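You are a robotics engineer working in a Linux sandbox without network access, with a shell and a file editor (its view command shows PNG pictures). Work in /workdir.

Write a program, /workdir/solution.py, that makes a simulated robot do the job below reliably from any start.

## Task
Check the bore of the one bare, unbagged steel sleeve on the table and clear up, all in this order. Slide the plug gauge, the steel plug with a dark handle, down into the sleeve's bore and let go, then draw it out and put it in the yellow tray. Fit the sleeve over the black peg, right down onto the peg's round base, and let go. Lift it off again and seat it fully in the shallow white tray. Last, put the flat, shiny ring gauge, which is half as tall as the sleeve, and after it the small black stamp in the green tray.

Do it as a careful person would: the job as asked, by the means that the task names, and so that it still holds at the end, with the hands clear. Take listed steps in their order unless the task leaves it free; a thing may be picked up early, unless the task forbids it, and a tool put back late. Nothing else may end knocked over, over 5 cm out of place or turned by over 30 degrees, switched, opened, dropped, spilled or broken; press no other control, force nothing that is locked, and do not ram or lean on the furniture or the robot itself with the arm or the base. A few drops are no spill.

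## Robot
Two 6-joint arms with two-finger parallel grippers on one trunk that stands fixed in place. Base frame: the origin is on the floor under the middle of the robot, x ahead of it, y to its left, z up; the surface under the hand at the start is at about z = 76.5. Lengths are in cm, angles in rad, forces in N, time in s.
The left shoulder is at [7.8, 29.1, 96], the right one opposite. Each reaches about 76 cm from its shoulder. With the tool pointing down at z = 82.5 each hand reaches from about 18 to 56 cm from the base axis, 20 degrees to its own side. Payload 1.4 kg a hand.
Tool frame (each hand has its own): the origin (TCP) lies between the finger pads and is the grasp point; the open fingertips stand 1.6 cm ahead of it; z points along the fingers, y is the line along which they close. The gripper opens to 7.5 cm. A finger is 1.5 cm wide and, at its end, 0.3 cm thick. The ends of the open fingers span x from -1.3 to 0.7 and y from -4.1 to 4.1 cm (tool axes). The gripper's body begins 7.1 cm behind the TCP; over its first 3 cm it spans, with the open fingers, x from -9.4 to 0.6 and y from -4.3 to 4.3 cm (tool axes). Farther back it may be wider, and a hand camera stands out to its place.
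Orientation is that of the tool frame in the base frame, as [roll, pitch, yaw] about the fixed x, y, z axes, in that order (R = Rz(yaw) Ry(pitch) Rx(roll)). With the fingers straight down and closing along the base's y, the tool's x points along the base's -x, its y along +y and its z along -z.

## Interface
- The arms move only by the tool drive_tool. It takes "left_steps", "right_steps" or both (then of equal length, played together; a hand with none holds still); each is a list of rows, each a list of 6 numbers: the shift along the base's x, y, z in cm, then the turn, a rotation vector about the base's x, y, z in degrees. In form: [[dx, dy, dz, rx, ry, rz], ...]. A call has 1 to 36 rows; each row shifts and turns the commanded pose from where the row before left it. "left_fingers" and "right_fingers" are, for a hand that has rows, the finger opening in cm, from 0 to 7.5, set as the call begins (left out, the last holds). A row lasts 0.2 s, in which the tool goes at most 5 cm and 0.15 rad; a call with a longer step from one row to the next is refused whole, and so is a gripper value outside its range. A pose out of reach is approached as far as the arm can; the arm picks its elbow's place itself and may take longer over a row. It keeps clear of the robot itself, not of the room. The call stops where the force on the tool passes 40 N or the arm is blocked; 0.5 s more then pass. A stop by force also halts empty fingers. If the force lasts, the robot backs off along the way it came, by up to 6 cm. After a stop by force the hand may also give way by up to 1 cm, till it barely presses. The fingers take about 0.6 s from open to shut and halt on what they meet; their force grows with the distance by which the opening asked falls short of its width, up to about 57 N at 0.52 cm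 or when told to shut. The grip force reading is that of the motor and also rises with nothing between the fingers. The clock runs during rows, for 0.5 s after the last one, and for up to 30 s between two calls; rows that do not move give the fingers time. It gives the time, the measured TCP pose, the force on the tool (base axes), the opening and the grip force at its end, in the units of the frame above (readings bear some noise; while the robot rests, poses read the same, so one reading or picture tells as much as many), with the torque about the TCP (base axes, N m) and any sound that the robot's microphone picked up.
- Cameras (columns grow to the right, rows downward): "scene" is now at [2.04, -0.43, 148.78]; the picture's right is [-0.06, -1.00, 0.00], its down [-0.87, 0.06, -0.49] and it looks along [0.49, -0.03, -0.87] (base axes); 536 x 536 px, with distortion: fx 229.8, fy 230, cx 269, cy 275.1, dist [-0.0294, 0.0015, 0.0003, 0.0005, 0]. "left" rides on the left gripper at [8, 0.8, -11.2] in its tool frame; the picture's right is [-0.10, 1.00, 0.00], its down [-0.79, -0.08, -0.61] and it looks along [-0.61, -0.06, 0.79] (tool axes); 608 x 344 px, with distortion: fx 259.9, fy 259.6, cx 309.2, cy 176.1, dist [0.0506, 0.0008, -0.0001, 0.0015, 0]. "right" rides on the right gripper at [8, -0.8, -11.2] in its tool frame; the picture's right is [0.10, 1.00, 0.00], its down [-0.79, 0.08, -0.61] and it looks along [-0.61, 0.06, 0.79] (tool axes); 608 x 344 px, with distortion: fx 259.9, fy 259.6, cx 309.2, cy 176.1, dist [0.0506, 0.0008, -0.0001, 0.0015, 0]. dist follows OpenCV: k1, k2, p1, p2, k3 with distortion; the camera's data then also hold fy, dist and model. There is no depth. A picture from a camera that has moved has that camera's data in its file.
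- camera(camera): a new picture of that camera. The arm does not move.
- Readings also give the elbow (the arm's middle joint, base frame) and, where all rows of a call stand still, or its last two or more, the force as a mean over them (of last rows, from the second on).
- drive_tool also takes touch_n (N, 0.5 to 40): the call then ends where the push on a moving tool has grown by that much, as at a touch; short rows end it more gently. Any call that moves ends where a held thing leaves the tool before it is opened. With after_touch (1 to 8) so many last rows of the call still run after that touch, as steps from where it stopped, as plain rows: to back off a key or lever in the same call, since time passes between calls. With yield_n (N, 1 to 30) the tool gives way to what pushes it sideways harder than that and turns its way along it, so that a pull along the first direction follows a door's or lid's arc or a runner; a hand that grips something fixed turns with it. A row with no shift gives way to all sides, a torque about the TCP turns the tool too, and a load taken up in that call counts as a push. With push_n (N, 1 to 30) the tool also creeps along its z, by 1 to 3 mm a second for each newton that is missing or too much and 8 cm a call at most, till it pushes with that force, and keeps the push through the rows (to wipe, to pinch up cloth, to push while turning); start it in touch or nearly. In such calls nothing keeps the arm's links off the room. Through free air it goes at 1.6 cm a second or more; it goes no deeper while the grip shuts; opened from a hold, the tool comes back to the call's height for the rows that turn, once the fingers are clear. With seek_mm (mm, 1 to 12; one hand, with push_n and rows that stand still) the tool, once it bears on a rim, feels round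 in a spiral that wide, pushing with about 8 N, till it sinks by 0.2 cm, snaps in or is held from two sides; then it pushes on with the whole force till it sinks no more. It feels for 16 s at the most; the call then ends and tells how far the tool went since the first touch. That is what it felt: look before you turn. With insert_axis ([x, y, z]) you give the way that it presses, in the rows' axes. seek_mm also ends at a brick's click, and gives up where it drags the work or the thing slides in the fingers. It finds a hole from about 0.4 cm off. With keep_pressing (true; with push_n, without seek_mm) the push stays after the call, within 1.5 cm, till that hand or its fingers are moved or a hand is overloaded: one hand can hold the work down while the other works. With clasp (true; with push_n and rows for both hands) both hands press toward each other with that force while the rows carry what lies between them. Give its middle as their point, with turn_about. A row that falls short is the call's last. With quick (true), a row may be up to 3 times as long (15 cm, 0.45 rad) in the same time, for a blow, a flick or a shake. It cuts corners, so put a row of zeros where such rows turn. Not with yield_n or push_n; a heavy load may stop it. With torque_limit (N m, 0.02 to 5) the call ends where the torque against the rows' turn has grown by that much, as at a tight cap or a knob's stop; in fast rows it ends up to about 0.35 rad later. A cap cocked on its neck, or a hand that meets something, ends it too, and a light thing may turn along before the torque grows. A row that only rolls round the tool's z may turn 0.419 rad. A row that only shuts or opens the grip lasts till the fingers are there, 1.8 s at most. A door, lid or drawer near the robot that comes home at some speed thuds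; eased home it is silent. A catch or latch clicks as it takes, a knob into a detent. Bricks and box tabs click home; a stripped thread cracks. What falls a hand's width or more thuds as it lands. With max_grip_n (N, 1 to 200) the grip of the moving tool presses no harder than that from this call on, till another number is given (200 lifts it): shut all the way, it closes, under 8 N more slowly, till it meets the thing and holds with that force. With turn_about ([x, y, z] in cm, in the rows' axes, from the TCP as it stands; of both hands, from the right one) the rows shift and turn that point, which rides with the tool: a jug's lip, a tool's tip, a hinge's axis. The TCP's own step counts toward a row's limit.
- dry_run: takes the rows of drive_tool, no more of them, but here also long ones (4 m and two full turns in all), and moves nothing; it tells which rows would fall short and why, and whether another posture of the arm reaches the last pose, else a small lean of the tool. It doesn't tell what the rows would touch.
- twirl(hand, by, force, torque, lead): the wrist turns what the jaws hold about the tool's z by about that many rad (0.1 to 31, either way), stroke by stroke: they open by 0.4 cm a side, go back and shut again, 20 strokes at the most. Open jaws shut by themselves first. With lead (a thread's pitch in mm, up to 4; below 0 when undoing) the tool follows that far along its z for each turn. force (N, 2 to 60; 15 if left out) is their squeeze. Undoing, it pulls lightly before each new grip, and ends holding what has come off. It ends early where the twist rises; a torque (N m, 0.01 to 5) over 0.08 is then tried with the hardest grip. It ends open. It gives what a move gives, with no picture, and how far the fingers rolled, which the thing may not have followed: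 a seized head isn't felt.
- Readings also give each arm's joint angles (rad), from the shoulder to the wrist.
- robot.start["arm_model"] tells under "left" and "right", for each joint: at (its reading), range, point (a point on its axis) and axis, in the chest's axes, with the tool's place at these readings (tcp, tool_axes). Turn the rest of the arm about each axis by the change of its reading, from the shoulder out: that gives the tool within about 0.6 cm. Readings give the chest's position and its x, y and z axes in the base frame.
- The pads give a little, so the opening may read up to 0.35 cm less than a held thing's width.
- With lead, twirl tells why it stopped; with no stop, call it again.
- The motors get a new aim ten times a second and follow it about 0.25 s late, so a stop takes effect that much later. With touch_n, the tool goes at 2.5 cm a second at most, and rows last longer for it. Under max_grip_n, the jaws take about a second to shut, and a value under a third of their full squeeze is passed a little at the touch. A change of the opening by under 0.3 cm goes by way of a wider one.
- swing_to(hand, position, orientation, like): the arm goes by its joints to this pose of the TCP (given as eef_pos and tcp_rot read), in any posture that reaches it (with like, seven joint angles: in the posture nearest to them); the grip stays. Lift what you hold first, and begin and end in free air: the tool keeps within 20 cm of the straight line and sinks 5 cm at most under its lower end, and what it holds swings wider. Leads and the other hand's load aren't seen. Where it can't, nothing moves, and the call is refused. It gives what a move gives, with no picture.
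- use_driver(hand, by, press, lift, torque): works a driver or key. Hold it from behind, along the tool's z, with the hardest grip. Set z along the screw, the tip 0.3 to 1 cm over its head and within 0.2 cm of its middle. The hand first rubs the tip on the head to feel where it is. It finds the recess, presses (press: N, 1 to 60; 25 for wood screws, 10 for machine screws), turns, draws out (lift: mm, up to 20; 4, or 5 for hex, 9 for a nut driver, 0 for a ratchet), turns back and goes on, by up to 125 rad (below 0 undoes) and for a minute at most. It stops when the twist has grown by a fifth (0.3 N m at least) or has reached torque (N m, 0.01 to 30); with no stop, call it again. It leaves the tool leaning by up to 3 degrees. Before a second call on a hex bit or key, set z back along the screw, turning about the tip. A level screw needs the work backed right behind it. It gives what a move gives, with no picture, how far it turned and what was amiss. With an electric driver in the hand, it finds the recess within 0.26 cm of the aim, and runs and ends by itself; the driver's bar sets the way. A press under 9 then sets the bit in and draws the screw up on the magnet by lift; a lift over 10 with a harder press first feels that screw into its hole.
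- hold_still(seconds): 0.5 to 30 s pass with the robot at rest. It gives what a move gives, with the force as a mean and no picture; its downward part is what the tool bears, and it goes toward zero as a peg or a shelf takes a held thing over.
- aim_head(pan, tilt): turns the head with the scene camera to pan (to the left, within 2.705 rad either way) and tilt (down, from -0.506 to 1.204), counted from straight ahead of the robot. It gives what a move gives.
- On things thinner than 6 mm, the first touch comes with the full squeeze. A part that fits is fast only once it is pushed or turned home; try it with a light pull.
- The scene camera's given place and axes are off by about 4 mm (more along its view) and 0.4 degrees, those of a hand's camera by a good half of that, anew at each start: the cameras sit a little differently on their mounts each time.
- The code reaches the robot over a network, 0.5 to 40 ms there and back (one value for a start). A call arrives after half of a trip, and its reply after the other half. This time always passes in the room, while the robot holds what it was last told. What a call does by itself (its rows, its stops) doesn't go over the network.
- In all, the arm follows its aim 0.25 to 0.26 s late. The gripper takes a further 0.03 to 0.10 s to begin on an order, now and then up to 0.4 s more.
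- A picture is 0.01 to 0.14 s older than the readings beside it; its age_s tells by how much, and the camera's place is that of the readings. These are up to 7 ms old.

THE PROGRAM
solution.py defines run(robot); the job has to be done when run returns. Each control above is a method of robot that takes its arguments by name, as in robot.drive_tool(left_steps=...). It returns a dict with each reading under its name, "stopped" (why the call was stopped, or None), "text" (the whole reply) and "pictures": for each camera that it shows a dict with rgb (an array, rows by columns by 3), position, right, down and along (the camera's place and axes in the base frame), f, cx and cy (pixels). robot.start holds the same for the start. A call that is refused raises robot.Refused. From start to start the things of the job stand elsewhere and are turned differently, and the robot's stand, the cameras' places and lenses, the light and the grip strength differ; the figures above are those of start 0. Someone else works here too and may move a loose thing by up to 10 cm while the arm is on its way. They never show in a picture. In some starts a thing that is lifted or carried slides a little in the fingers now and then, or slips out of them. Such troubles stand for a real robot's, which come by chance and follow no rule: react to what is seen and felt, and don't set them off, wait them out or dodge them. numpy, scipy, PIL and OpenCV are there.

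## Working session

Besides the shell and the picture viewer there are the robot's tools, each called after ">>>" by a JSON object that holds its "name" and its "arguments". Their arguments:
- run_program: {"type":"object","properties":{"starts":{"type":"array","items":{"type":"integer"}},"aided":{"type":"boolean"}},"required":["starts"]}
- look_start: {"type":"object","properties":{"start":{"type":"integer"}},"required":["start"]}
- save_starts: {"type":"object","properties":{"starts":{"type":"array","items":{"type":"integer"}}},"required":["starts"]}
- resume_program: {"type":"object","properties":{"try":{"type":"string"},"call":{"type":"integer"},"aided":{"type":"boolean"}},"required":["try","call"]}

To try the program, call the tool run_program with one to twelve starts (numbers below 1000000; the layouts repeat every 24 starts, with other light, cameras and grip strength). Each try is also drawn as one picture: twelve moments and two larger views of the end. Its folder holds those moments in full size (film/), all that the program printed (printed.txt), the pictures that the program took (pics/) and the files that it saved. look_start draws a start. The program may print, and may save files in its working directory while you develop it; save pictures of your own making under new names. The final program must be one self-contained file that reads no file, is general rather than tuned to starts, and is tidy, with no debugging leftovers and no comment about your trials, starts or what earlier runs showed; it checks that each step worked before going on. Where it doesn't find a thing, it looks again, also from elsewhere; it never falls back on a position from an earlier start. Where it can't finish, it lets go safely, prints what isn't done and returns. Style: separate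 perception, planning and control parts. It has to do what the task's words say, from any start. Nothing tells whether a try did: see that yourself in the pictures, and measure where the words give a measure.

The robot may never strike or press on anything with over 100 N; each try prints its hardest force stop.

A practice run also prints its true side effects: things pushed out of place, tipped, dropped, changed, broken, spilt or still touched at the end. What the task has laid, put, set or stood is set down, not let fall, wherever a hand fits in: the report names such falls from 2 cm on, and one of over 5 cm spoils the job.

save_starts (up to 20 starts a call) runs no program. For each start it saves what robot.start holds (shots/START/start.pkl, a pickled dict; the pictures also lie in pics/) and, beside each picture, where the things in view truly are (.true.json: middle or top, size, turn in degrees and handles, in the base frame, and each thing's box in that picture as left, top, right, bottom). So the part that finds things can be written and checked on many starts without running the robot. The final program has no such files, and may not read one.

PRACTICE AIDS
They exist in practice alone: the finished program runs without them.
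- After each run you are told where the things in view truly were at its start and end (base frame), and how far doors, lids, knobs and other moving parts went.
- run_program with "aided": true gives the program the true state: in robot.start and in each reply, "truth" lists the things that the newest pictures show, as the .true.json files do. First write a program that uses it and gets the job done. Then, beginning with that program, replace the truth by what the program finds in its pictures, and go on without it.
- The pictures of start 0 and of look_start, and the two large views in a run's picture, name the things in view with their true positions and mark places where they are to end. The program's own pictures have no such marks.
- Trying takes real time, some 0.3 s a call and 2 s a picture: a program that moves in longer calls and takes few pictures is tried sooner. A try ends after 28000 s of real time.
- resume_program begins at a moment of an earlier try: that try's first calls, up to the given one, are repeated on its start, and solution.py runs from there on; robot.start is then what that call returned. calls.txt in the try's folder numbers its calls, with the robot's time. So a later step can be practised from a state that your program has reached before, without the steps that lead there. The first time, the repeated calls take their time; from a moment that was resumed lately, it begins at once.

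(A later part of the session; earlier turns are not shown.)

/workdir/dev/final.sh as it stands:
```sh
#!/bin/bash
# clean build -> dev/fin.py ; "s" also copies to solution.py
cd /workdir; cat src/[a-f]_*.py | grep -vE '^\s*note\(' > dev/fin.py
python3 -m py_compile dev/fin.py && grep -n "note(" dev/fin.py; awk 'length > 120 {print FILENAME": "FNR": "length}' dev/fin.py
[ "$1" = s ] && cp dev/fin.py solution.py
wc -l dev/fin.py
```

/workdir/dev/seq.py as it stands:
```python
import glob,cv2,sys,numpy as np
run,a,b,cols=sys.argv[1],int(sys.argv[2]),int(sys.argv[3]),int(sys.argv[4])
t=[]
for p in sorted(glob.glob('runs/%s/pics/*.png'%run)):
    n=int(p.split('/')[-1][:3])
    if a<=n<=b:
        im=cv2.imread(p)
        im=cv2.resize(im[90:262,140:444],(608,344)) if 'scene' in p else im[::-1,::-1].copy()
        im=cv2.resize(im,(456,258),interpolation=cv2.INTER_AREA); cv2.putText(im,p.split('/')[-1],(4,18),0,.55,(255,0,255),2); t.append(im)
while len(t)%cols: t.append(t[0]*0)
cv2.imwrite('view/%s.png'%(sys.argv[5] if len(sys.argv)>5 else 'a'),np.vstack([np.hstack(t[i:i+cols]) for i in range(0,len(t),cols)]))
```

>>> {"name": "run_program", "arguments": {"starts": [116,117,118,119,120,121,122,123,124,125,126,127]}}

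```text
start 116: the program ran to its end; ended at 378 s after 270 calls; force stops 0; side effects: none; picture: runs/028_start116/film.png
truly, at the start (base frame, cm): plug gauge middle [39.2, -26.3, 82.0], turned -66.0 degrees; sleeve's bore top [35.6, 1.4, 76.5], turned 33.0 degrees; yellow sample tray top [52.5, -30.0, 76.7], turned -109.0 degrees; bare steel sleeve middle [35.6, 1.4, 78.2], turned 33.0 degrees; base of the gauge peg top [51.0, -8.0, 77.6], turned 90.0 degrees; white to-measure tray top [62.0, -6.5, 76.8], turned 90.0 degrees; 30 mm ring gauge middle [44.0, 34.2, 77.4], turned 137.0 degrees; green bore-ok tray top [53.5, 18.2, 76.7], turned -96.0 degrees; pre-inked inspection stamp middle [40.1, 23.1, 79.9], turned 126.0 degrees; green bore-ok tray middle [53.5, 18.2, 78.2], turned -96.0 degrees; lid middle [50.0, -72.0, 101.3], turned 90.0 degrees; yellow sample tray middle [52.5, -30.0, 78.2], turned -109.0 degrees; green water bottle middle [50.0, -72.0, 89.1], turned 90.0 degrees; black bore gauge peg middle [51.0, -8.0, 79.4], turned 90.0 degrees
truly, at the end (base frame, cm): plug gauge middle [52.0, -31.4, 82.4], turned -72.0 degrees; sleeve's bore top [62.3, -7.8, 76.9], turned 13.0 degrees; yellow sample tray top [52.5, -30.0, 76.7], turned -109.0 degrees; bare steel sleeve middle [62.3, -7.8, 78.6], turned 13.0 degrees; base of the gauge peg top [51.0, -8.0, 77.6], turned 90.0 degrees; white to-measure tray top [62.0, -6.5, 76.8], turned 90.0 degrees; 30 mm ring gauge middle [54.1, 21.2, 77.8], turned 116.0 degrees; green bore-ok tray top [53.5, 18.2, 76.7], turned -96.0 degrees; pre-inked inspection stamp middle [52.9, 13.6, 80.3], turned 174.0 degrees; green water bottle middle [50.0, -72.0, 89.1], turned 90.0 degrees

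start 117: the program ran to its end; ended at 385 s after 263 calls; force stops 0; side effects: none; picture: runs/028_start117/film.png
truly, at the start (base frame, cm): plug gauge middle [44.8, -19.0, 82.0], turned 126.0 degrees; sleeve's bore top [36.1, 1.2, 76.5], turned -93.0 degrees; yellow sample tray top [46.2, -37.7, 76.7], turned 121.0 degrees; bare steel sleeve middle [36.1, 1.2, 78.2], turned -93.0 degrees; base of the gauge peg top [46.0, -8.0, 77.6], turned 90.0 degrees; white to-measure tray top [57.0, -6.5, 76.8], turned 90.0 degrees; 30 mm ring gauge middle [38.0, 31.2, 77.4], turned 76.0 degrees; green bore-ok tray top [49.0, 22.0, 76.7], turned 90.0 degrees; pre-inked inspection stamp middle [28.6, 13.4, 79.9], turned -18.0 degrees; lid middle [45.0, -72.0, 101.3], turned 90.0 degrees; yellow sample tray middle [46.2, -37.7, 78.2], turned 121.0 degrees; green bore-ok tray middle [49.0, 22.0, 78.2], turned 90.0 degrees; green water bottle middle [45.0, -72.0, 89.1], turned 90.0 degrees; black bore gauge peg middle [46.0, -8.0, 79.4], turned 90.0 degrees; bagged steel sleeve middle [64.0, -42.5, 78.3], turned 53.0 degrees; white to-measure tray middle [57.0, -6.5, 77.5], turned 90.0 degrees
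truly, at the end (base frame, cm): plug gauge middle [45.5, -36.5, 82.4], turned 104.0 degrees; sleeve's bore top [57.5, -8.9, 76.9], turned -68.0 degrees; yellow sample tray top [46.2, -37.7, 76.7], turned 121.0 degrees; bare steel sleeve middle [57.5, -8.9, 78.6], turned -68.0 degrees; base of the gauge peg top [46.0, -8.0, 77.6], turned 95.0 degrees; white to-measure tray top [57.0, -6.5, 76.8], turned 90.0 degrees; 30 mm ring gauge middle [49.1, 25.1, 77.8], turned 84.0 degrees; green bore-ok tray top [49.0, 22.0, 76.7], turned 90.0 degrees; pre-inked inspection stamp middle [49.0, 17.6, 80.3], turned 0.0 degrees; lid middle [45.0, -72.0, 101.3], turned 90.0 degrees; green water bottle middle [45.0, -72.0, 89.1], turned 90.0 degrees; yellow sample tray middle [46.2, -37.7, 78.2], turned 121.0 degrees

start 118: the program ran to its end; ended at 378 s after 266 calls; force stops 0; side effects: none; picture: runs/028_start118/film.png
truly, at the start (base frame, cm): plug gauge middle [51.8, 2.0, 82.0], turned 36.0 degrees; sleeve's bore top [33.9, 19.8, 76.5], turned -76.0 degrees; yellow sample tray top [55.2, 19.8, 76.7], turned 135.0 degrees; bare steel sleeve middle [33.9, 19.8, 78.2], turned -76.0 degrees; base of the gauge peg top [41.7, 30.4, 77.6], turned 135.0 degrees; white to-measure tray top [48.4, 39.2, 76.8], turned 135.0 degrees; 30 mm ring gauge middle [4.0, 54.2, 77.4], turned -137.0 degrees; green bore-ok tray top [26.0, 52.8, 76.7], turned -45.0 degrees; black bore gauge peg middle [41.7, 30.4, 79.4], turned 135.0 degrees; green bore-ok tray middle [26.0, 52.8, 78.2], turned -45.0 degrees; white to-measure tray middle [48.4, 39.2, 77.5], turned 135.0 degrees; yellow sample tray middle [55.2, 19.8, 78.2], turned 135.0 degrees; bagged steel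 sleeve middle [60.5, 44.2, 78.3], turned -25.0 degrees; bagged steel sleeve middle [63.8, 37.1, 78.3], turned -127.0 degrees; bagged steel sleeve middle [51.2, 60.5, 78.3], turned 92.0 degrees; bagged steel sleeve middle [32.2, 68.9, 78.5], turned 175.0 degrees
truly, at the end (base frame, cm): plug gauge middle [56.3, 18.7, 82.4], turned 50.0 degrees; sleeve's bore top [47.6, 40.2, 76.9], turned -1.0 degrees; yellow sample tray top [55.2, 19.8, 76.7], turned 135.0 degrees; bare steel sleeve middle [47.6, 40.2, 78.6], turned -1.0 degrees; base of the gauge peg top [41.7, 30.4, 77.6], turned 135.0 degrees; white to-measure tray top [48.4, 39.3, 76.8], turned 135.0 degrees; 30 mm ring gauge middle [28.4, 50.6, 77.8], turned 179.0 degrees; green bore-ok tray top [26.0, 52.8, 76.7], turned -45.0 degrees; pre-inked inspection stamp middle [22.8, 55.8, 80.3], turned 45.0 degrees; green bore-ok tray middle [26.0, 52.8, 78.2], turned -45.0 degrees; bagged steel sleeve middle [32.2, 68.9, 78.5], turned 175.0 degrees; milky bag middle [31.0, 70.3, 76.7]; milky bag middle [31.9, 69.8, 76.6]; light blue rag middle [11.4, 83.9, 77.4], its own corners [[16.7, 85.8, 76.8], [10.0, 95.3, 76.8], [0.0, 83.7, 76.8], [10.5, 71.7, 76.9]], 79% lying open; black bore gauge peg middle [41.7, 30.4, 79.4], turned 135.0 degrees; white to-measure tray middle [48.4, 39.3, 77.5], turned 135.0 degrees

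start 119: the program ran to its end; ended at 371 s after 250 calls; force stops 0; side effects: none; picture: runs/028_start119/film.png
truly, at the start (base frame, cm): plug gauge middle [34.7, -18.0, 82.0], turned -29.0 degrees; sleeve's bore top [29.4, -6.0, 76.5], turned -47.0 degrees; yellow sample tray top [44.0, -36.9, 76.7], turned -150.0 degrees; bare steel sleeve middle [29.4, -6.0, 78.2], turned -47.0 degrees; base of the gauge peg top [46.0, -8.0, 77.6], turned 90.0 degrees; white to-measure tray top [57.0, -6.5, 76.8], turned 90.0 degrees; 30 mm ring gauge middle [35.2, 30.9, 77.4], turned -121.0 degrees; green bore-ok tray top [47.1, 22.1, 76.7], turned -88.0 degrees; pre-inked inspection stamp middle [28.7, 8.3, 79.9], turned -91.0 degrees; black bore gauge peg middle [46.0, -8.0, 79.4], turned 90.0 degrees; green bore-ok tray middle [47.1, 22.1, 78.2], turned -88.0 degrees; yellow sample tray middle [44.0, -36.9, 78.2], turned -150.0 degrees; white to-measure tray middle [57.0, -6.5, 77.5], turned 90.0 degrees
truly, at the end (base frame, cm): plug gauge middle [48.0, -34.7, 82.4], turned -59.0 degrees; sleeve's bore top [57.5, -9.0, 76.9], turned -64.0 degrees; yellow sample tray top [44.0, -36.9, 76.7], turned -150.0 degrees; bare steel sleeve middle [57.5, -9.0, 78.6], turned -64.0 degrees; base of the gauge peg top [46.0, -8.0, 77.6], turned 92.0 degrees; white to-measure tray top [57.0, -6.5, 76.8], turned 90.0 degrees; 30 mm ring gauge middle [47.1, 25.2, 77.8], turned -128.0 degrees; green bore-ok tray top [47.1, 22.1, 76.7], turned -88.0 degrees; pre-inked inspection stamp middle [47.1, 17.6, 80.3], turned 2.0 degrees; green water bottle middle [45.0, -72.0, 89.1], turned 90.0 degrees; yellow sample tray middle [44.0, -36.9, 78.2], turned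 -150.0 degrees

start 120: the program ran to its end; ended at 361 s after 245 calls; force stops 0; side effects: none; picture: runs/028_start120/film.png
truly, at the start (base frame, cm): plug gauge middle [36.2, -22.4, 82.0], turned 127.0 degrees; sleeve's bore top [28.7, -12.0, 76.5], turned 18.0 degrees; yellow sample tray top [50.2, -27.7, 76.7], turned 79.0 degrees; bare steel sleeve middle [28.7, -12.0, 78.2], turned 18.0 degrees; base of the gauge peg top [46.0, -8.0, 77.6], turned 90.0 degrees; white to-measure tray top [57.0, -6.5, 76.8], turned 90.0 degrees; 30 mm ring gauge middle [35.5, 33.3, 77.4], turned 36.0 degrees; pre-inked inspection stamp middle [37.9, 13.8, 79.9], turned 27.0 degrees; lid middle [45.0, -72.0, 101.3], turned 90.0 degrees; green water bottle middle [45.0, -72.0, 89.1], turned 90.0 degrees; green bore-ok tray middle [49.0, 22.0, 78.2], turned 90.0 degrees; black bore gauge peg middle [46.0, -8.0, 79.4], turned 90.0 degrees; yellow sample tray middle [50.2, -27.7, 78.2], turned 79.0 degrees; bagged steel sleeve middle [64.0, -42.5, 78.3], turned 53.0 degrees; white to-measure tray middle [57.0, -6.5, 77.5], turned 90.0 degrees
truly, at the end (base frame, cm): plug gauge middle [49.5, -30.6, 82.4], turned 109.0 degrees; sleeve's bore top [57.6, -9.0, 76.9], turned -10.0 degrees; yellow sample tray top [50.2, -27.7, 76.7], turned 79.0 degrees; bare steel sleeve middle [57.6, -9.0, 78.6], turned -10.0 degrees; base of the gauge peg top [46.0, -8.0, 77.6], turned 90.0 degrees; white to-measure tray top [57.0, -6.5, 76.8], turned 90.0 degrees; 30 mm ring gauge middle [49.7, 25.0, 77.8], turned 21.0 degrees; green bore-ok tray top [49.0, 21.9, 76.7], turned 90.0 degrees; pre-inked inspection stamp middle [48.9, 17.4, 80.3], turned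 -7.0 degrees; green water bottle middle [45.0, -72.0, 89.1], turned 90.0 degrees

start 121: the program ran to its end; ended at 375 s after 256 calls; force stops 0; side effects: none; picture: runs/028_start121/film.png
truly, at the start (base frame, cm): plug gauge middle [36.7, -19.1, 82.0], turned -178.0 degrees; sleeve's bore top [29.6, 1.0, 76.5], turned 20.0 degrees; yellow sample tray top [48.0, -25.0, 76.7], turned 90.0 degrees; bare steel sleeve middle [29.6, 1.0, 78.2], turned 20.0 degrees; base of the gauge peg top [46.0, -8.0, 77.6], turned 90.0 degrees; white to-measure tray top [57.0, -6.5, 76.8], turned 90.0 degrees; 30 mm ring gauge middle [37.0, 39.0, 77.4], turned 86.0 degrees; pre-inked inspection stamp middle [48.6, 8.1, 79.9], turned 154.0 degrees; lid middle [45.0, -72.0, 101.3], turned 90.0 degrees; green water bottle middle [45.0, -72.0, 89.1], turned 90.0 degrees; green bore-ok tray middle [48.3, 22.3, 78.2], turned -89.0 degrees; yellow sample tray middle [48.0, -25.0, 78.2], turned 90.0 degrees; black bore gauge peg middle [46.0, -8.0, 79.4], turned 90.0 degrees; bagged steel sleeve middle [64.0, -42.5, 78.3], turned 53.0 degrees
truly, at the end (base frame, cm): plug gauge middle [47.9, -29.5, 82.4], turned 169.0 degrees; sleeve's bore top [57.5, -9.1, 76.9], turned -15.0 degrees; yellow sample tray top [48.0, -25.0, 76.7], turned 90.0 degrees; bare steel sleeve middle [57.5, -9.1, 78.6], turned -15.0 degrees; base of the gauge peg top [46.0, -8.0, 77.6], turned 89.0 degrees; white to-measure tray top [57.0, -6.5, 76.8], turned 90.0 degrees; 30 mm ring gauge middle [48.6, 25.4, 77.8], turned 65.0 degrees; green bore-ok tray top [48.3, 22.3, 76.7], turned -89.0 degrees; pre-inked inspection stamp middle [48.2, 17.8, 80.3], turned -178.0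 degrees; green water bottle middle [45.0, -72.0, 89.1], turned 90.0 degrees

start 122: the program ran to its end; ended at 375 s after 264 calls; force stops 0; side effects: none; picture: runs/028_start122/film.png
truly, at the start (base frame, cm): plug gauge middle [40.7, -27.9, 82.0], turned 168.0 degrees; sleeve's bore top [39.4, -11.0, 76.5], turned -171.0 degrees; yellow sample tray top [53.7, -33.7, 76.7], turned 106.0 degrees; bare steel sleeve middle [39.4, -11.0, 78.2], turned -171.0 degrees; base of the gauge peg top [51.0, -8.0, 77.6], turned 90.0 degrees; white to-measure tray top [62.0, -6.5, 76.8], turned 90.0 degrees; 30 mm ring gauge middle [37.5, 29.3, 77.4], turned 88.0 degrees; green bore-ok tray top [51.1, 15.1, 76.7], turned -5.0 degrees; pre-inked inspection stamp middle [39.2, -0.7, 79.9], turned -166.0 degrees; lid middle [50.0, -72.0, 101.3], turned 90.0 degrees; green bore-ok tray middle [51.1, 15.1, 78.2], turned -5.0 degrees; green water bottle middle [50.0, -72.0, 89.1], turned 90.0 degrees; yellow sample tray middle [53.7, -33.7, 78.2], turned 106.0 degrees
truly, at the end (base frame, cm): plug gauge middle [53.3, -32.3, 82.4], turned 162.0 degrees; sleeve's bore top [62.1, -9.1, 76.9], turned -166.0 degrees; yellow sample tray top [53.7, -33.7, 76.7], turned 106.0 degrees; bare steel sleeve middle [62.1, -9.1, 78.6], turned -166.0 degrees; base of the gauge peg top [51.0, -8.0, 77.6], turned 90.0 degrees; white to-measure tray top [62.0, -6.5, 76.8], turned 90.0 degrees; 30 mm ring gauge middle [47.8, 15.3, 77.8], turned 16.0 degrees; green bore-ok tray top [51.1, 15.1, 76.7], turned -5.0 degrees; pre-inked inspection stamp middle [55.3, 14.7, 80.3], turned -95.0 degrees; lid middle [50.0, -72.0, 101.3], turned 90.0 degrees; green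 water bottle middle [50.0, -72.0, 89.1], turned 90.0 degrees

start 123: the program ran to its end; ended at 372 s after 248 calls; force stops 0; side effects: none; picture: runs/028_start123/film.png
truly, at the start (base frame, cm): plug gauge middle [34.4, -16.4, 82.0], turned 69.0 degrees; sleeve's bore top [33.4, -2.2, 76.5], turned -176.0 degrees; yellow sample tray top [37.4, -32.6, 76.7], turned -61.0 degrees; bare steel sleeve middle [33.4, -2.2, 78.2], turned -176.0 degrees; base of the gauge peg top [46.0, -13.0, 77.6], turned 90.0 degrees; white to-measure tray top [57.0, -11.5, 76.8], turned 90.0 degrees; 30 mm ring gauge middle [34.6, 29.6, 77.4], turned -113.0 degrees; green bore-ok tray top [48.6, 22.0, 76.7], turned 82.0 degrees; pre-inked inspection stamp middle [35.2, 17.7, 79.9], turned 123.0 degrees; yellow sample tray middle [37.4, -32.6, 78.2], turned -61.0 degrees; black bore gauge peg middle [46.0, -13.0, 79.4], turned 90.0 degrees; white to-measure tray middle [57.0, -11.5, 77.5], turned 90.0 degrees; bagged steel sleeve middle [66.3, -31.5, 78.3], turned 112.0 degrees; bagged steel sleeve middle [65.3, -39.5, 78.3], turned 34.0 degrees; bagged steel sleeve middle [66.3, -23.9, 78.3], turned -172.0 degrees; bagged steel sleeve middle [64.0, -47.5, 78.3], turned 53.0 degrees
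truly, at the end (base frame, cm): plug gauge middle [38.1, -33.9, 82.4], turned 37.0 degrees; sleeve's bore top [57.5, -11.5, 76.9], turned 146.0 degrees; yellow sample tray top [37.4, -32.6, 76.7], turned -61.0 degrees; bare steel sleeve middle [57.5, -11.5, 78.6], turned 146.0 degrees; base of the gauge peg top [46.0, -13.0, 77.6], turned 90.0 degrees; white to-measure tray top [57.0, -11.5, 76.8], turned 90.0 degrees; 30 mm ring gauge middle [49.5, 25.0, 77.8], turned -121.0 degrees; green bore-ok tray top [48.6, 22.0, 76.7], turned 81.0 degrees; pre-inked inspection stamp middle [48.0, 17.5, 80.3], turned 172.0 degrees; yellow sample tray middle [37.4, -32.6, 78.2], turned -61.0 degrees; green water bottle middle [45.0, -77.0, 89.1], turned 90.0 degrees

start 124: the program ran to its end; ended at 378 s after 258 calls; force stops 0; side effects: none; picture: runs/028_start124/film.png
truly, at the start (base frame, cm): plug gauge middle [40.0, -6.2, 82.0], turned 43.0 degrees; sleeve's bore top [36.0, 3.1, 76.5], turned 40.0 degrees; yellow sample tray top [49.5, -30.6, 76.7], turned 135.0 degrees; bare steel sleeve middle [36.0, 3.1, 78.2], turned 40.0 degrees; base of the gauge peg top [51.0, -3.0, 77.6], turned 90.0 degrees; white to-measure tray top [62.0, -1.5, 76.8], turned 90.0 degrees; 30 mm ring gauge middle [38.4, 29.3, 77.4], turned -91.0 degrees; green bore-ok tray top [54.0, 27.0, 76.7], turned 90.0 degrees; pre-inked inspection stamp middle [43.3, 16.9, 79.9], turned -143.0 degrees; yellow sample tray middle [49.5, -30.6, 78.2], turned 135.0 degrees; black bore gauge peg middle [51.0, -3.0, 79.4], turned 90.0 degrees; bagged steel sleeve middle [69.0, -37.5, 78.3], turned 53.0 degrees; bagged steel sleeve middle [70.3, -29.5, 78.3], turned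 34.0 degrees; bagged steel sleeve middle [71.3, -21.5, 78.3], turned 112.0 degrees; green bore-ok tray middle [54.0, 27.0, 78.2], turned 90.0 degrees; bagged steel sleeve middle [71.3, -13.9, 78.3], turned -172.0 degrees
truly, at the end (base frame, cm): plug gauge middle [48.6, -29.5, 82.4], turned 10.0 degrees; sleeve's bore top [62.0, 1.0, 76.9], turned 36.0 degrees; yellow sample tray top [49.5, -30.6, 76.7], turned 135.0 degrees; bare steel sleeve middle [62.0, 1.0, 78.6], turned 36.0 degrees; base of the gauge peg top [51.0, -3.0, 77.6], turned 90.0 degrees; white to-measure tray top [62.0, -1.5, 76.8], turned 90.0 degrees; 30 mm ring gauge middle [54.2, 30.3, 77.8], turned -90.0 degrees; green bore-ok tray top [54.0, 27.0, 76.7], turned 90.0 degrees; pre-inked inspection stamp middle [53.8, 22.5, 80.3], turned 172.0 degrees; lid middle [50.0, -67.0, 101.3], turned 90.0 degrees; green water bottle middle [50.0, -67.0, 89.1], turned 90.0 degrees

start 125: the program ran to its end; ended at 380 s after 252 calls; force stops 0; side effects: none; picture: runs/028_start125/film.png
truly, at the start (base frame, cm): plug gauge middle [29.5, -13.5, 82.0], turned -172.0 degrees; sleeve's bore top [29.0, -4.0, 76.5], turned 151.0 degrees; yellow sample tray top [38.4, -26.6, 76.7], turned -3.0 degrees; bare steel sleeve middle [29.0, -4.0, 78.2], turned 151.0 degrees; base of the gauge peg top [46.0, -8.0, 77.6], turned 90.0 degrees; white to-measure tray top [57.0, -6.5, 76.8], turned 90.0 degrees; 30 mm ring gauge middle [31.5, 32.5, 77.4], turned -101.0 degrees; green bore-ok tray top [48.9, 31.8, 76.7], turned 88.0 degrees; pre-inked inspection stamp middle [30.3, 14.3, 79.9], turned -103.0 degrees; yellow sample tray middle [38.4, -26.6, 78.2], turned -3.0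 degrees; black bore gauge peg middle [46.0, -8.0, 79.4], turned 90.0 degrees; bagged steel sleeve middle [65.3, -34.5, 78.3], turned 34.0 degrees; bagged steel sleeve middle [66.3, -26.5, 78.3], turned 112.0 degrees; bagged steel sleeve middle [64.0, -42.5, 78.3], turned 53.0 degrees; bagged steel sleeve middle [66.3, -18.9, 78.3], turned -172.0 degrees; white to-measure tray middle [57.0, -6.5, 77.5], turned 90.0 degrees
truly, at the end (base frame, cm): plug gauge middle [35.5, -26.4, 82.4], turned 160.0 degrees; sleeve's bore top [57.0, -9.1, 76.9], turned 130.0 degrees; yellow sample tray top [38.4, -26.6, 76.7], turned -3.0 degrees; bare steel sleeve middle [57.0, -9.1, 78.6], turned 130.0 degrees; base of the gauge peg top [45.7, -8.1, 77.6], turned 90.0 degrees; white to-measure tray top [57.0, -6.5, 76.8], turned 90.0 degrees; 30 mm ring gauge middle [48.8, 28.6, 77.8], turned -112.0 degrees; green bore-ok tray top [48.9, 31.8, 76.7], turned 88.0 degrees; pre-inked inspection stamp middle [49.2, 36.3, 80.3], turned -2.0 degrees; lid middle [45.0, -72.0, 101.3], turned 90.0 degrees; green water bottle middle [45.0, -72.0, 89.1], turned 90.0 degrees; yellow sample tray middle [38.4, -26.6, 78.2], turned -3.0 degrees

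start 126: the program ran to its end; ended at 439 s after 291 calls; force stops 0; side effects: none; picture: runs/028_start126/film.png
truly, at the start (base frame, cm): plug gauge middle [47.6, -21.8, 82.0], turned 1.0 degrees; sleeve's bore top [33.1, -10.0, 76.5], turned 21.0 degrees; yellow sample tray top [47.9, -37.1, 76.7], turned -37.0 degrees; bare steel sleeve middle [33.1, -10.0, 78.2], turned 21.0 degrees; base of the gauge peg top [51.0, -8.0, 77.6], turned 90.0 degrees; white to-measure tray top [62.0, -6.5, 76.8], turned 90.0 degrees; 30 mm ring gauge middle [33.8, 21.6, 77.4], turned 115.0 degrees; green bore-ok tray top [52.6, 17.6, 76.7], turned 88.0 degrees; pre-inked inspection stamp middle [35.8, 0.3, 79.9], turned 12.0 degrees; lid middle [50.0, -72.0, 101.3], turned 90.0 degrees; yellow sample tray middle [47.9, -37.1, 78.2], turned -37.0 degrees; green bore-ok tray middle [52.6, 17.6, 78.2], turned 88.0 degrees; green water bottle middle [50.0, -72.0, 89.1], turned 90.0 degrees; black bore gauge peg middle [51.0, -8.0, 79.4], turned 90.0 degrees
truly, at the end (base frame, cm): plug gauge middle [44.4, -34.6, 82.4], turned -12.0 degrees; sleeve's bore top [61.9, -9.4, 76.9], turned -39.0 degrees; yellow sample tray top [47.9, -37.1, 76.7], turned -37.0 degrees; bare steel sleeve middle [61.9, -9.4, 78.6], turned -39.0 degrees; base of the gauge peg top [51.0, -8.0, 77.6], turned 90.0 degrees; white to-measure tray top [62.0, -6.5, 76.8], turned 90.0 degrees; 30 mm ring gauge middle [52.6, 20.9, 77.8], turned 123.0 degrees; green bore-ok tray top [52.6, 17.6, 76.7], turned 88.0 degrees; pre-inked inspection stamp middle [52.5, 13.2, 80.3], turned -2.0 degrees; lid middle [50.0, -72.0, 101.3], turned 90.0 degrees; green water bottle middle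 [50.0, -72.0, 89.1], turned 90.0 degrees; yellow sample tray middle [47.9, -37.1, 78.2], turned -37.0 degrees
Trying to fit the sleeve over the peg: the sleeve has slipped out of the fingers.
Trying to fit the sleeve over the peg: the sleeve has slipped out of the fingers.

start 127: the program ran to its end; ended at 347 s after 251 calls; force stops 0; side effects: none; picture: runs/028_start127/film.png
truly, at the start (base frame, cm): plug gauge middle [37.1, -16.5, 82.0], turned 18.0 degrees; sleeve's bore top [37.6, -5.4, 76.5], turned 125.0 degrees; yellow sample tray top [42.4, -33.7, 76.7], turned -7.0 degrees; bare steel sleeve middle [37.6, -5.4, 78.2], turned 125.0 degrees; base of the gauge peg top [51.0, -8.0, 77.6], turned 90.0 degrees; white to-measure tray top [62.0, -6.5, 76.8], turned 90.0 degrees; 30 mm ring gauge middle [35.6, 39.4, 77.4], turned -166.0 degrees; pre-inked inspection stamp middle [48.2, 10.1, 79.9], turned -141.0 degrees; yellow sample tray middle [42.4, -33.7, 78.2], turned -7.0 degrees; black bore gauge peg middle [51.0, -8.0, 79.4], turned 90.0 degrees; bagged steel sleeve middle [70.3, -34.5, 78.3], turned 34.0 degrees; bagged steel sleeve middle [71.3, -26.5, 78.3], turned 112.0 degrees; bagged steel sleeve middle [69.0, -42.5, 78.3], turned 53.0 degrees; white to-measure tray middle [62.0, -6.5, 77.5], turned 90.0 degrees; bagged steel sleeve middle [71.3, -18.9, 78.3], turned -172.0 degrees; green bore-ok tray middle [54.9, 27.7, 78.2], turned 95.0 degrees
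truly, at the end (base frame, cm): plug gauge middle [38.1, -33.2, 82.4], turned -11.0 degrees; sleeve's bore top [62.0, -9.3, 76.9], turned 116.0 degrees; yellow sample tray top [42.4, -33.7, 76.7], turned -7.0 degrees; bare steel sleeve middle [62.0, -9.3, 78.6], turned 116.0 degrees; base of the gauge peg top [51.0, -8.0, 77.6], turned 90.0 degrees; white to-measure tray top [62.0, -6.5, 76.8], turned 90.0 degrees; 30 mm ring gauge middle [54.7, 30.8, 77.8], turned -169.0 degrees; green bore-ok tray top [54.9, 27.7, 76.7], turned 95.0 degrees; pre-inked inspection stamp middle [55.2, 23.2, 80.3], turned -176.0 degrees; lid middle [50.0, -72.0, 101.3], turned 90.0 degrees; yellow sample tray middle [42.4, -33.7, 78.2], turned -7.0 degrees; green water bottle middle [50.0, -72.0, 89.1], turned 90.0 degrees
```

```bash
cd /workdir; for r in runs/028_*; do echo "== $r"; grep -E "PRINT|DROP|blocked|CLIP|  !|Trace|Error|RELOCK|FOLLOW|search .* (True (True|False)|False False)|rock" $r/dev.txt | sed -E 's/ +/ /g' | cut -c1-150; done; cat dev/rel.py
```

```text
== runs/028_start116
[164] FOLLOW sleeve 0.42 0.55 [ 0.41 0.22 -0. 0. 0. 0. ]
[171] FOLLOW sleeve 0.41 0.58 [ 0.3 -0.03 -0.3 -0.01 0.01 -0.01]
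[260] FOLLOW ring 0.69 0.80 [0.01 0.15 0. 0. 0. 0. ]
== runs/028_start117
== runs/028_start118
[6] search stamp False False
[6] search ring False False
[11] search stamp False False
[11] search ring False False
[57] rock 1.31 [ 0.57 -0.27 -1.32 -0.01 -0.02 0. ]
== runs/028_start119
== runs/028_start120
== runs/028_start121
[41] rock 1.00 [ 0.14 0.12 -1. 0.01 -0.01 -0. ]
[116] FOLLOW sleeve 0.48 0.66 [-0.04 -0. -0.02 -0.02 -0.05 -0.01]
== runs/028_start122
[46] rock 1.20 [-0.07 -0. -1.2 0.01 -0. 0. ]
[56] FOLLOW plug 0.47 0.56 [ 0.21 0.12 -0. 0. 0. 0. ]
[154] FOLLOW sleeve 0.44 0.52 [ 0.1 0.13 -0. 0. 0. 0. ]
== runs/028_start123
[37] rock 1.13 [ 0.13 -0. -1.13 0. -0. -0. ]
== runs/028_start124
[29] FOLLOW plug 0.37 0.50 [ 0.27 0.04 0.28 -0.01 0.07 0.01]
[36] rock 2.21 [ 0.05 -0.04 -2.21 0. 0. 0.01]
[45] rock 0.99 [ 0.45 0.65 -1. 0.03 -0.02 0.01]
[89] FOLLOW plug 0.40 0.62 [-0. -0.01 0.38 0.01 -0.02 0.01]
[152] FOLLOW sleeve 0.40 0.46 [ 0.5 -0.39 -0. 0. 0. 0. ]
[168] FOLLOW sleeve 0.48 0.60 [ 0.29 0.1 -0.19 -0.04 0.01 0. ]
== runs/028_start125
[32] rock 1.32 [-0.12 0.01 -1.32 0.01 0. 0.01]
[62] FOLLOW plug 0.29 0.57 [-0. 0.01 0.62 -0. -0.01 -0. ]
[96] FOLLOW sleeve 0.43 0.64 [ 0.07 0.02 0.08 -0. -0.06 0.04]
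[133] FOLLOW sleeve 0.46 0.52 [0.13 0.17 0. 0. 0. 0. ]
== runs/028_start126
[39] rock 1.25 [ 0.06 0.07 -1.25 0.01 -0. 0. ]
[59] FOLLOW plug 0.30 0.40 [-0.05 -0.03 -0.21 -0. 0. -0.01]
[106] PRINT Trying to fit the sleeve over the peg: the sleeve has slipped out of the fingers.
[124] ! drive_tool stopped in row 10 (right hand): the held thing left the tool; the commanded pose is now the measured one ['stopped in row 10 (right
[124] PRINT Trying to fit the sleeve over the peg: the sleeve has slipped out of the fingers.
[129] FOLLOW sleeve 0.27 0.54 [-0.49 -0.49 0. 0. 0. 0. ]
[179] FOLLOW sleeve 0.38 0.48 [0.23 0.23 0. 0. 0. 0. ]
== runs/028_start127
[33] FOLLOW sleeve 0.45 0.50 [-0.02 -0.1 -0. 0. 0. 0. ]
[37] rock 0.95 [ 0.09 -0. -0.96 0.01 -0.01 -0. ]
[135] FOLLOW sleeve 0.41 0.50 [ 0.34 0.15 -0.01 0. 0. 0. ]
[230] FOLLOW stamp 0.61 0.75 [-0.14 0.01 0.22 -0.01 -0.05 0. ]
import glob,sys,os,cv2,numpy as np
rows=[]
for d in sorted(glob.glob('/workdir/runs/%s_*'%sys.argv[1]),key=lambda s:int(s.split('start')[1])):
    ps=sorted(glob.glob(d+'/pics/*.png'))[3:]
    pre=[a for a,b in zip(ps,ps[1:]) if 'scene' in b and 'scene' not in a]
    txt=open(d+'/printed.txt').read()
    k1=txt.count('into the sleeve'); k3=k1+txt.count('yellow tray')+txt.count('over the peg')
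    pair=[]
    for p in (pre[k1],pre[k3+2]):
        im=cv2.imread(p)[::-1,::-1][100:344,170:440].copy()
        cv2.putText(im,d.split('start')[1],(4,18),0,.6,(255,0,255),2); pair.append(im)
    rows.append(np.hstack(pair))
while len(rows)%3: rows.append(rows[0]*0)
cv2.imwrite('/workdir/view/a.png',np.vstack([np.hstack(rows[i:i+3]) for i in range(0,len(rows),3)]))
```

```bash
cd /workdir; awk -F'[][]' '$2>=92 && $2<=146' runs/028_start126/dev.txt | grep -vE "cost" | sed -E 's/ +/ /g' | cut -c1-170; python dev/seq.py 028_start126 96 142 4
```

```text
[92] look 39 right d0.25/0.5 peg 0.52/0.4 gre 0.40/0.4 whi 0.53/0.5 sta 0.61/0.6 rin 0.51/1.0 sle 0.59/1.0
[92] plan sleeve peg right pitch 15 heading 38 w 6.76
[93] fingers right 7.50 -> 7.45 0.00 t 145.90
[95] reach 3.89->0.12 (tol 0.12) in 2
[96] look 40 right d0.09/0.4 whi 0.60/0.4 sta 0.48/0.4 rin 0.53/0.5 sle 0.60/1.0
[97] reach 1.94->0.10 (tol 0.12) in 1
[98] look 41 right d0.14/0.1 rin 0.48/0.5 sle 0.51/1.0
[99] reach 0.22->0.06 (tol 0.18) in 1
[100] fingers right 0.00 -> 6.74 52.70 t 154.70
[102] lift [ 0.04 0.05 5.79 0. -0. 0. ] [3.75]
[103] look 42 right d0.06/0.1 peg 0.49/0.3 gre? 0.23/0.3 whi 0.54/0.5 sta 0.46/0.3 rin 0.57/0.8 sle 0.63/0.9
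[103] seat 1.43 [0. 0. 1.2] 0.00
[105] look 43 right d0.09/0.5 peg 0.44/0.3 gre 0.51/0.3 whi 0.54/0.6 sta 0.59/0.6 rin 0.58/1.0 sle 0.62/0.9
[106] PRINT Trying to fit the sleeve over the peg: the sleeve has slipped out of the fingers.
[107] fingers right 7.50 -> 7.50 0.10 t 165.30
[111] look 44 right d0.57/0.3 peg 0.60/0.7 gre 0.45/0.3 whi 0.52/0.6 sta 0.67/0.9 rin 0.60/1.0 sle 0.51/1.0
[111] finds sleeve [(0.52, None, [39.4, -7.8, 76.5], 0), (0.52, None, [39.4, -7.8, 76.5], 0), (0.37, None, [47.8, -8.9, 80.7], 32)]
[111] search sleeve False True
[112] look 45 scene d0.00/0.0 gre 0.65/1.0 whi 0.47/0.3 sta 0.73/1.0 rin 0.69/1.0 sle 0.52/0.9
[112] plan sleeve peg right pitch 15 heading 98 w 6.76
[114] look 46 right d0.14/0.6 peg 0.55/0.8 gre 0.47/0.3 whi 0.51/0.4 sta 0.64/1.0 rin 0.56/1.0 sle 0.64/1.0
[114] plan sleeve peg right pitch 15 heading 98 w 6.76
[115] reach 3.75->0.11 (tol 0.12) in 1
[116] look 47 right d0.20/0.3 peg 0.59/0.8 gre 0.42/0.3 sta 0.50/0.9 rin 0.42/0.3 sle 0.56/1.0
[118] reach 0.32->0.04 (tol 0.12) in 2
[119] look 48 right d0.14/0.3 peg 0.63/0.7 gre 0.43/0.3 sta 0.51/0.9 sle 0.58/1.0
[120] reach 1.95->0.09 (tol 0.12) in 1
[121] look 49 right d0.13/0.2 peg 0.59/0.6 gre 0.45/0.3 sta 0.45/0.6 sle 0.51/1.0
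[122] fingers right 0.00 -> 6.74 53.30 t 191.20
[124] ! drive_tool stopped in row 10 (right hand): the held thing left the tool; the commanded pose is now the measured one ['stopped in row 10 (right hand): the held thi
[124] PRINT Trying to fit the sleeve over the peg: the sleeve has slipped out of the fingers.
[125] fingers right 7.50 -> 7.50 0.10 t 197.30
[129] FOLLOW sleeve 0.27 0.54 [-0.49 -0.49 0. 0. 0. 0. ]
[129] look 50 right d0.38/0.4 peg 0.59/0.6 gre 0.42/0.4 whi 0.50/0.6 sta 0.66/0.9 rin 0.59/1.0 sle 0.53/1.0
[129] finds sleeve [(0.54, None, [37.7, -7.9, 76.5], 0), (0.54, None, [37.7, -8.0, 76.5], 0), (0.24, 'peg', [50.2, -10.1, 78.0], 27)]
[129] search sleeve False True
[130] look 51 scene d0.00/0.0 gre 0.65/1.0 sta 0.73/1.0 rin 0.69/1.0 sle 0.46/1.0
[130] plan sleeve peg right pitch 15 heading 82 w 6.76
[132] look 52 right d0.09/0.5 peg 0.53/1.0 gre 0.42/0.4 whi 0.57/0.5 sta 0.65/1.0 rin 0.54/1.0 sle 0.62/1.0
[132] plan sleeve peg right pitch 15 heading 82 w 6.76
[133] reach 3.75->0.12 (tol 0.12) in 1
[134] look 53 right d0.25/0.2 peg 0.58/0.9 sta 0.54/0.9 rin 0.48/0.4 sle 0.57/1.0
[135] reach 0.32->0.06 (tol 0.12) in 1
[136] look 54 right d0.09/0.1 peg 0.60/0.9 sta 0.56/0.9 rin 0.41/0.3 sle 0.58/1.0
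[137] reach 1.97->0.07 (tol 0.12) in 1
[138] look 55 right d0.08/0.3 peg 0.61/0.6 sta 0.50/0.6 sle 0.52/1.0
[139] fingers right 0.00 -> 6.76 52.90 t 224.20
[141] lift [ 0.01 0.03 5.68 -0. 0. 0. ] [4.51]
[142] look 56 right d0.10/0.2 peg 0.54/1.0 gre? 0.34/0.3 whi 0.56/0.3 rin 0.52/1.0 sle 0.58/0.9
[142] seat 1.28 [0. 0. 1.2] 0.00
[145] look 57 right d0.21/0.5 peg 0.53/1.0 gre 0.52/0.4 whi 0.51/0.7 sta 0.56/0.5 sle 0.57/0.9
```

View /workdir/view/a.png

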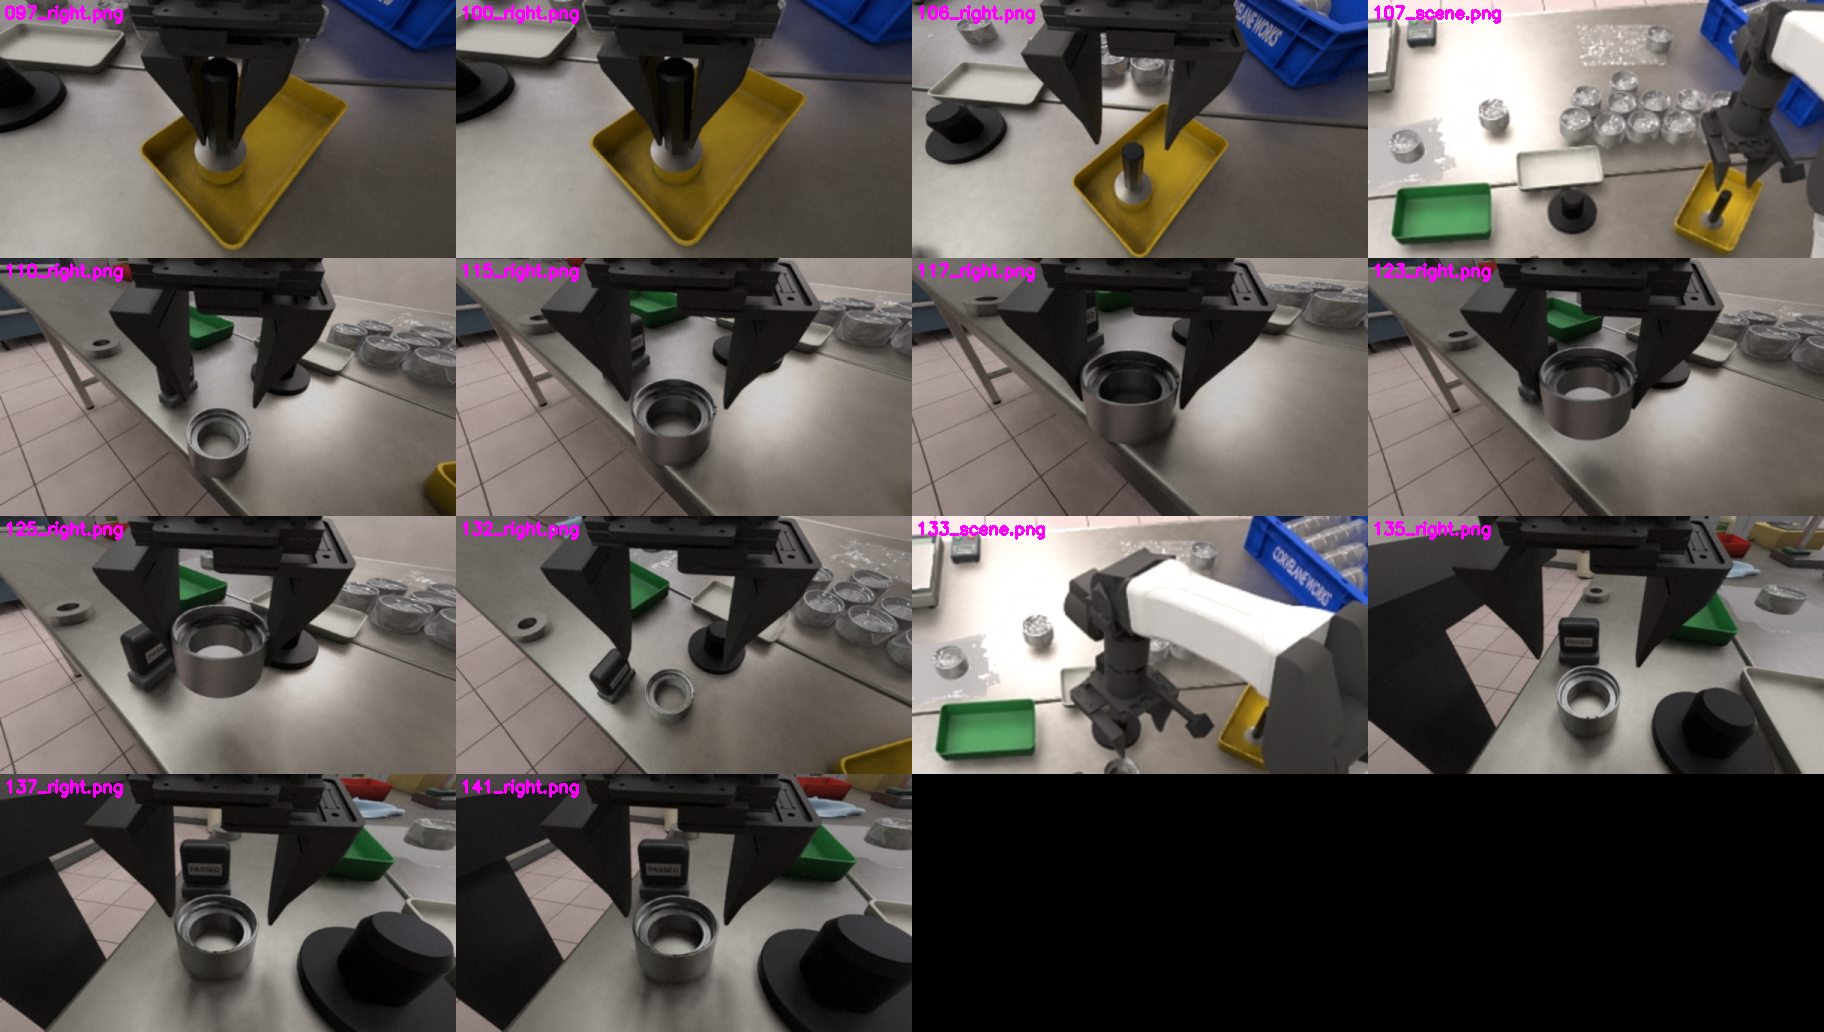

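```bash
cd /workdir; dev/final.sh s; python dev/lint.py dev/fin.py; diff dev/old/final_024.py solution.py; grep -nE "note|debug|TODO|start [0-9]|open\(|pickle|truth" solution.py
```

```text
2019 dev/fin.py
unused top ['run']
undefined top side
undefined top part
undefined top words
undefined top name
undefined top place
7a8
> from functools import partial
466c467,468
<         return np.maximum((across - along) / (np.abs(across) + along + 1), -0.2) @ self.weights / self.share
---
>         matches = np.maximum((across - along) / (np.abs(across) + along + 1), -0.2)
>         return matches @ self.weights / max(self.share, 1e-6)
604c606
< SLIDES = np.arange(-0.6, 6.1, 0.2)
---
> SLIDES, WIDE_SLIDES = np.arange(-0.6, 6.1, 0.2), np.arange(-6.6, 6.1, 0.2)
610c612
<     return SHAPES[name].gap(apply(inverse(helds), PADS)).min(-1) < 0
---
>     return SHAPES[name].gap(apply(inverse(helds), PADS)).min(-1) < 0.35
764a767,772
>     def droop(self, name):
>         """Note that a held thing does not show, and suppose that it has slid down as far as it can."""
>         hand, place = self.things[name].host, self.place(name)
>         slides = SLIDES[between_pads(name, inverse(self.tool(hand)) @ raised(place, -SLIDES))]
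>         self.put(name, hand, raised(place, -slides.max(initial=0)), 0.3, askew=True)
> 
879c887,888
<         slid = pose(np.outer(SLIDES, -tool[2, :3])) @ inverse(tool) @ self.place(name, state)
---
>         slides, swings = (WIDE_SLIDES, WIDE_SWINGS) if self.things[name].askew else (SLIDES, SWINGS)
>         slid = inverse(tool) @ raised(self.place(name, state), -slides)
881c890
<         for swing in WIDE_SWINGS if self.things[name].askew else SWINGS:
---
>         for swing in swings:
914a924
>         self.things[name].askew &= not held
943a954,971
>     def judge(self, view, names, state):
>         """Fit the things that a picture bears out and return their names; note those that clearly are gone."""
>         seen, faint = [], {}
>         for name in names:
>             thing, (score, share) = self.things[name], self.score(view, name, state)
>             enough = SEEN_AFAR if view.source in ("scene", thing.host) else SEEN
>             if share > 0.18 and score > enough + 0.12 * thing.missing:
>                 seen.append(name)
>                 thing.missing = False
>             else:
>                 state[self.estimate.slots[name]] = self.part(name, None)
>                 if share > 0.5 and score < 0.55 * enough and thing.host not in HANDS:
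>                     faint[name] = 0.55 * enough
>         self.fit(view, seen, state)
>         for name, least in faint.items():
>             self.things[name].missing |= self.score(view, name, None)[0] < least
>         return seen
> 
959c987
<         state, seen = self.lock_on(view, names), []
---
>         state = self.lock_on(view, names)
964,974c992
<         for name in names:
<             thing, (score, share) = self.things[name], self.score(view, name, state)
<             enough = SEEN_AFAR if source == "scene" or thing.host == source else SEEN
<             if share > 0.18 and score > enough + 0.12 * thing.missing:
<                 seen.append(name)
<                 thing.missing = False
<             else:
<                 state[self.estimate.slots[name]] = self.part(name, None)
<                 thing.missing |= share > 0.5 and score < 0.55 * enough and thing.host not in HANDS
<         self.fit(view, seen, state)
<         return view, seen
---
>         return view, self.judge(view, names, state)
996c1014
<             if other != name and not thing.missing and thing.host is None and not crowded:
---
>             if other != name and not thing.missing and thing.host not in (name, *HANDS) and not crowded:
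1347a1366,1367
> LAG_LIMITS = np.r_[np.full(6, -0.03), np.zeros(6), -np.inf], np.r_[np.full(6, 0.03), 4 * FRICTION, np.inf]
> LEG = 3.5  # how far a load is carried between two looks at it
1364,1366c1384
<         self.lag.fade("bias", np.full(6, SCATTER))
<         self.lag.set("friction", FRICTION, 0.35 * FRICTION)
<         self.bear(0.0)
---
>         self.forget()
1391a1410,1415
>     def forget(self):
>         """Go back to the first guess of the lag."""
>         self.lag.fade("bias", np.full(6, SCATTER))
>         self.lag.set("friction", FRICTION, 0.35 * FRICTION)
>         self.bear(WEIGHT.get(self.load, 0.0))
> 
1417a1442
>             self.forget()
1422c1447,1448
<         self.lag.mean, self.lag.cov = self.lag.updated(self.lag.mean, terms, miss, weight)
---
>         mean, self.lag.cov = self.lag.updated(self.lag.mean, terms, miss, weight)
>         self.lag.mean = np.clip(mean, *LAG_LIMITS)
1495,1496c1521,1522
<     def travel(self, goal):
<         """Go to a pose over whatever is in the way."""
---
>     def travel(self, goal, watch=None):
>         """Go to a pose over whatever is in the way. Given a watch, go in short legs and call it after each."""
1499c1525,1532
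<         self.run(np.linspace(self.world.joints(self.hand), end, 20)[1:], 2.2 if self.load else 3.5)
---
>         path = np.linspace(self.world.joints(self.hand), end, 60)
>         if watch:
>             places = self.world.tool(self.hand, joints=path) @ self.held()
>             for leg in np.array_split(path[1:], 1 + int(apart(places[1:], places[:-1]).sum() / LEG)):
>                 self.run(leg, 1.5)
>                 watch()
>         else:
>             self.run(path[1:], 3.5)
1554c1587
< SLIDING = 0.9  # a thing that has slid farther in the fingers is grasped anew
---
> SLIDING = 0.9  # how far a thing may move in the fingers before it counts as slid
1693c1726,1733
<         self.scout.glance(self.hand)
---
> 
>     def has_slid(self, held):
>         """Look whether the load has slid from a pose in the fingers."""
>         name, (_, seen) = self.arm.load, self.scout.look(self.hand)
>         if name not in seen and not self.world.things[name].askew:
>             self.world.droop(name)
>             raise Lost(f"the {name} does not show in the fingers")
>         return np.linalg.norm((self.arm.held() - held)[:3, 3]) > SLIDING
1706c1746
<         if not thing.askew and np.linalg.norm((arm.held() - held)[:3, 3]) > SLIDING:
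---
>         if self.has_slid(held) and not thing.askew:
1721a1762,1766
>     def watch(self, held):
>         """Stop if the load has slid on its way; for a close fit it then has to be grasped anew."""
>         if self.has_slid(held):
>             raise (Lost if self.goal.entry else Trouble)(f"the {self.arm.load} has slid in the fingers")
> 
1726,1727c1771,1772
<             grip = inverse(arm.held())
<             cost, self.seat = best_seat(self.world, self.hand, name, grip, goal, arm.release_width, TILTS)
---
>             held = arm.held()
>             cost, self.seat = best_seat(self.world, self.hand, name, inverse(held), goal, arm.release_width, TILTS)
1730c1775
<             arm.travel(arrival_of(goal, self.over_seat()))
---
>             arm.travel(arrival_of(goal, self.over_seat()), partial(self.watch, held))
955:        """Fit the things that a picture bears out and return their names; note those that clearly are gone."""
1033:        """A close look has not borne a thing out: if it should have, note that it is not there."""
1100:        """Look for a thing all over a picture, or near a pose; note its place if it is there."""
```

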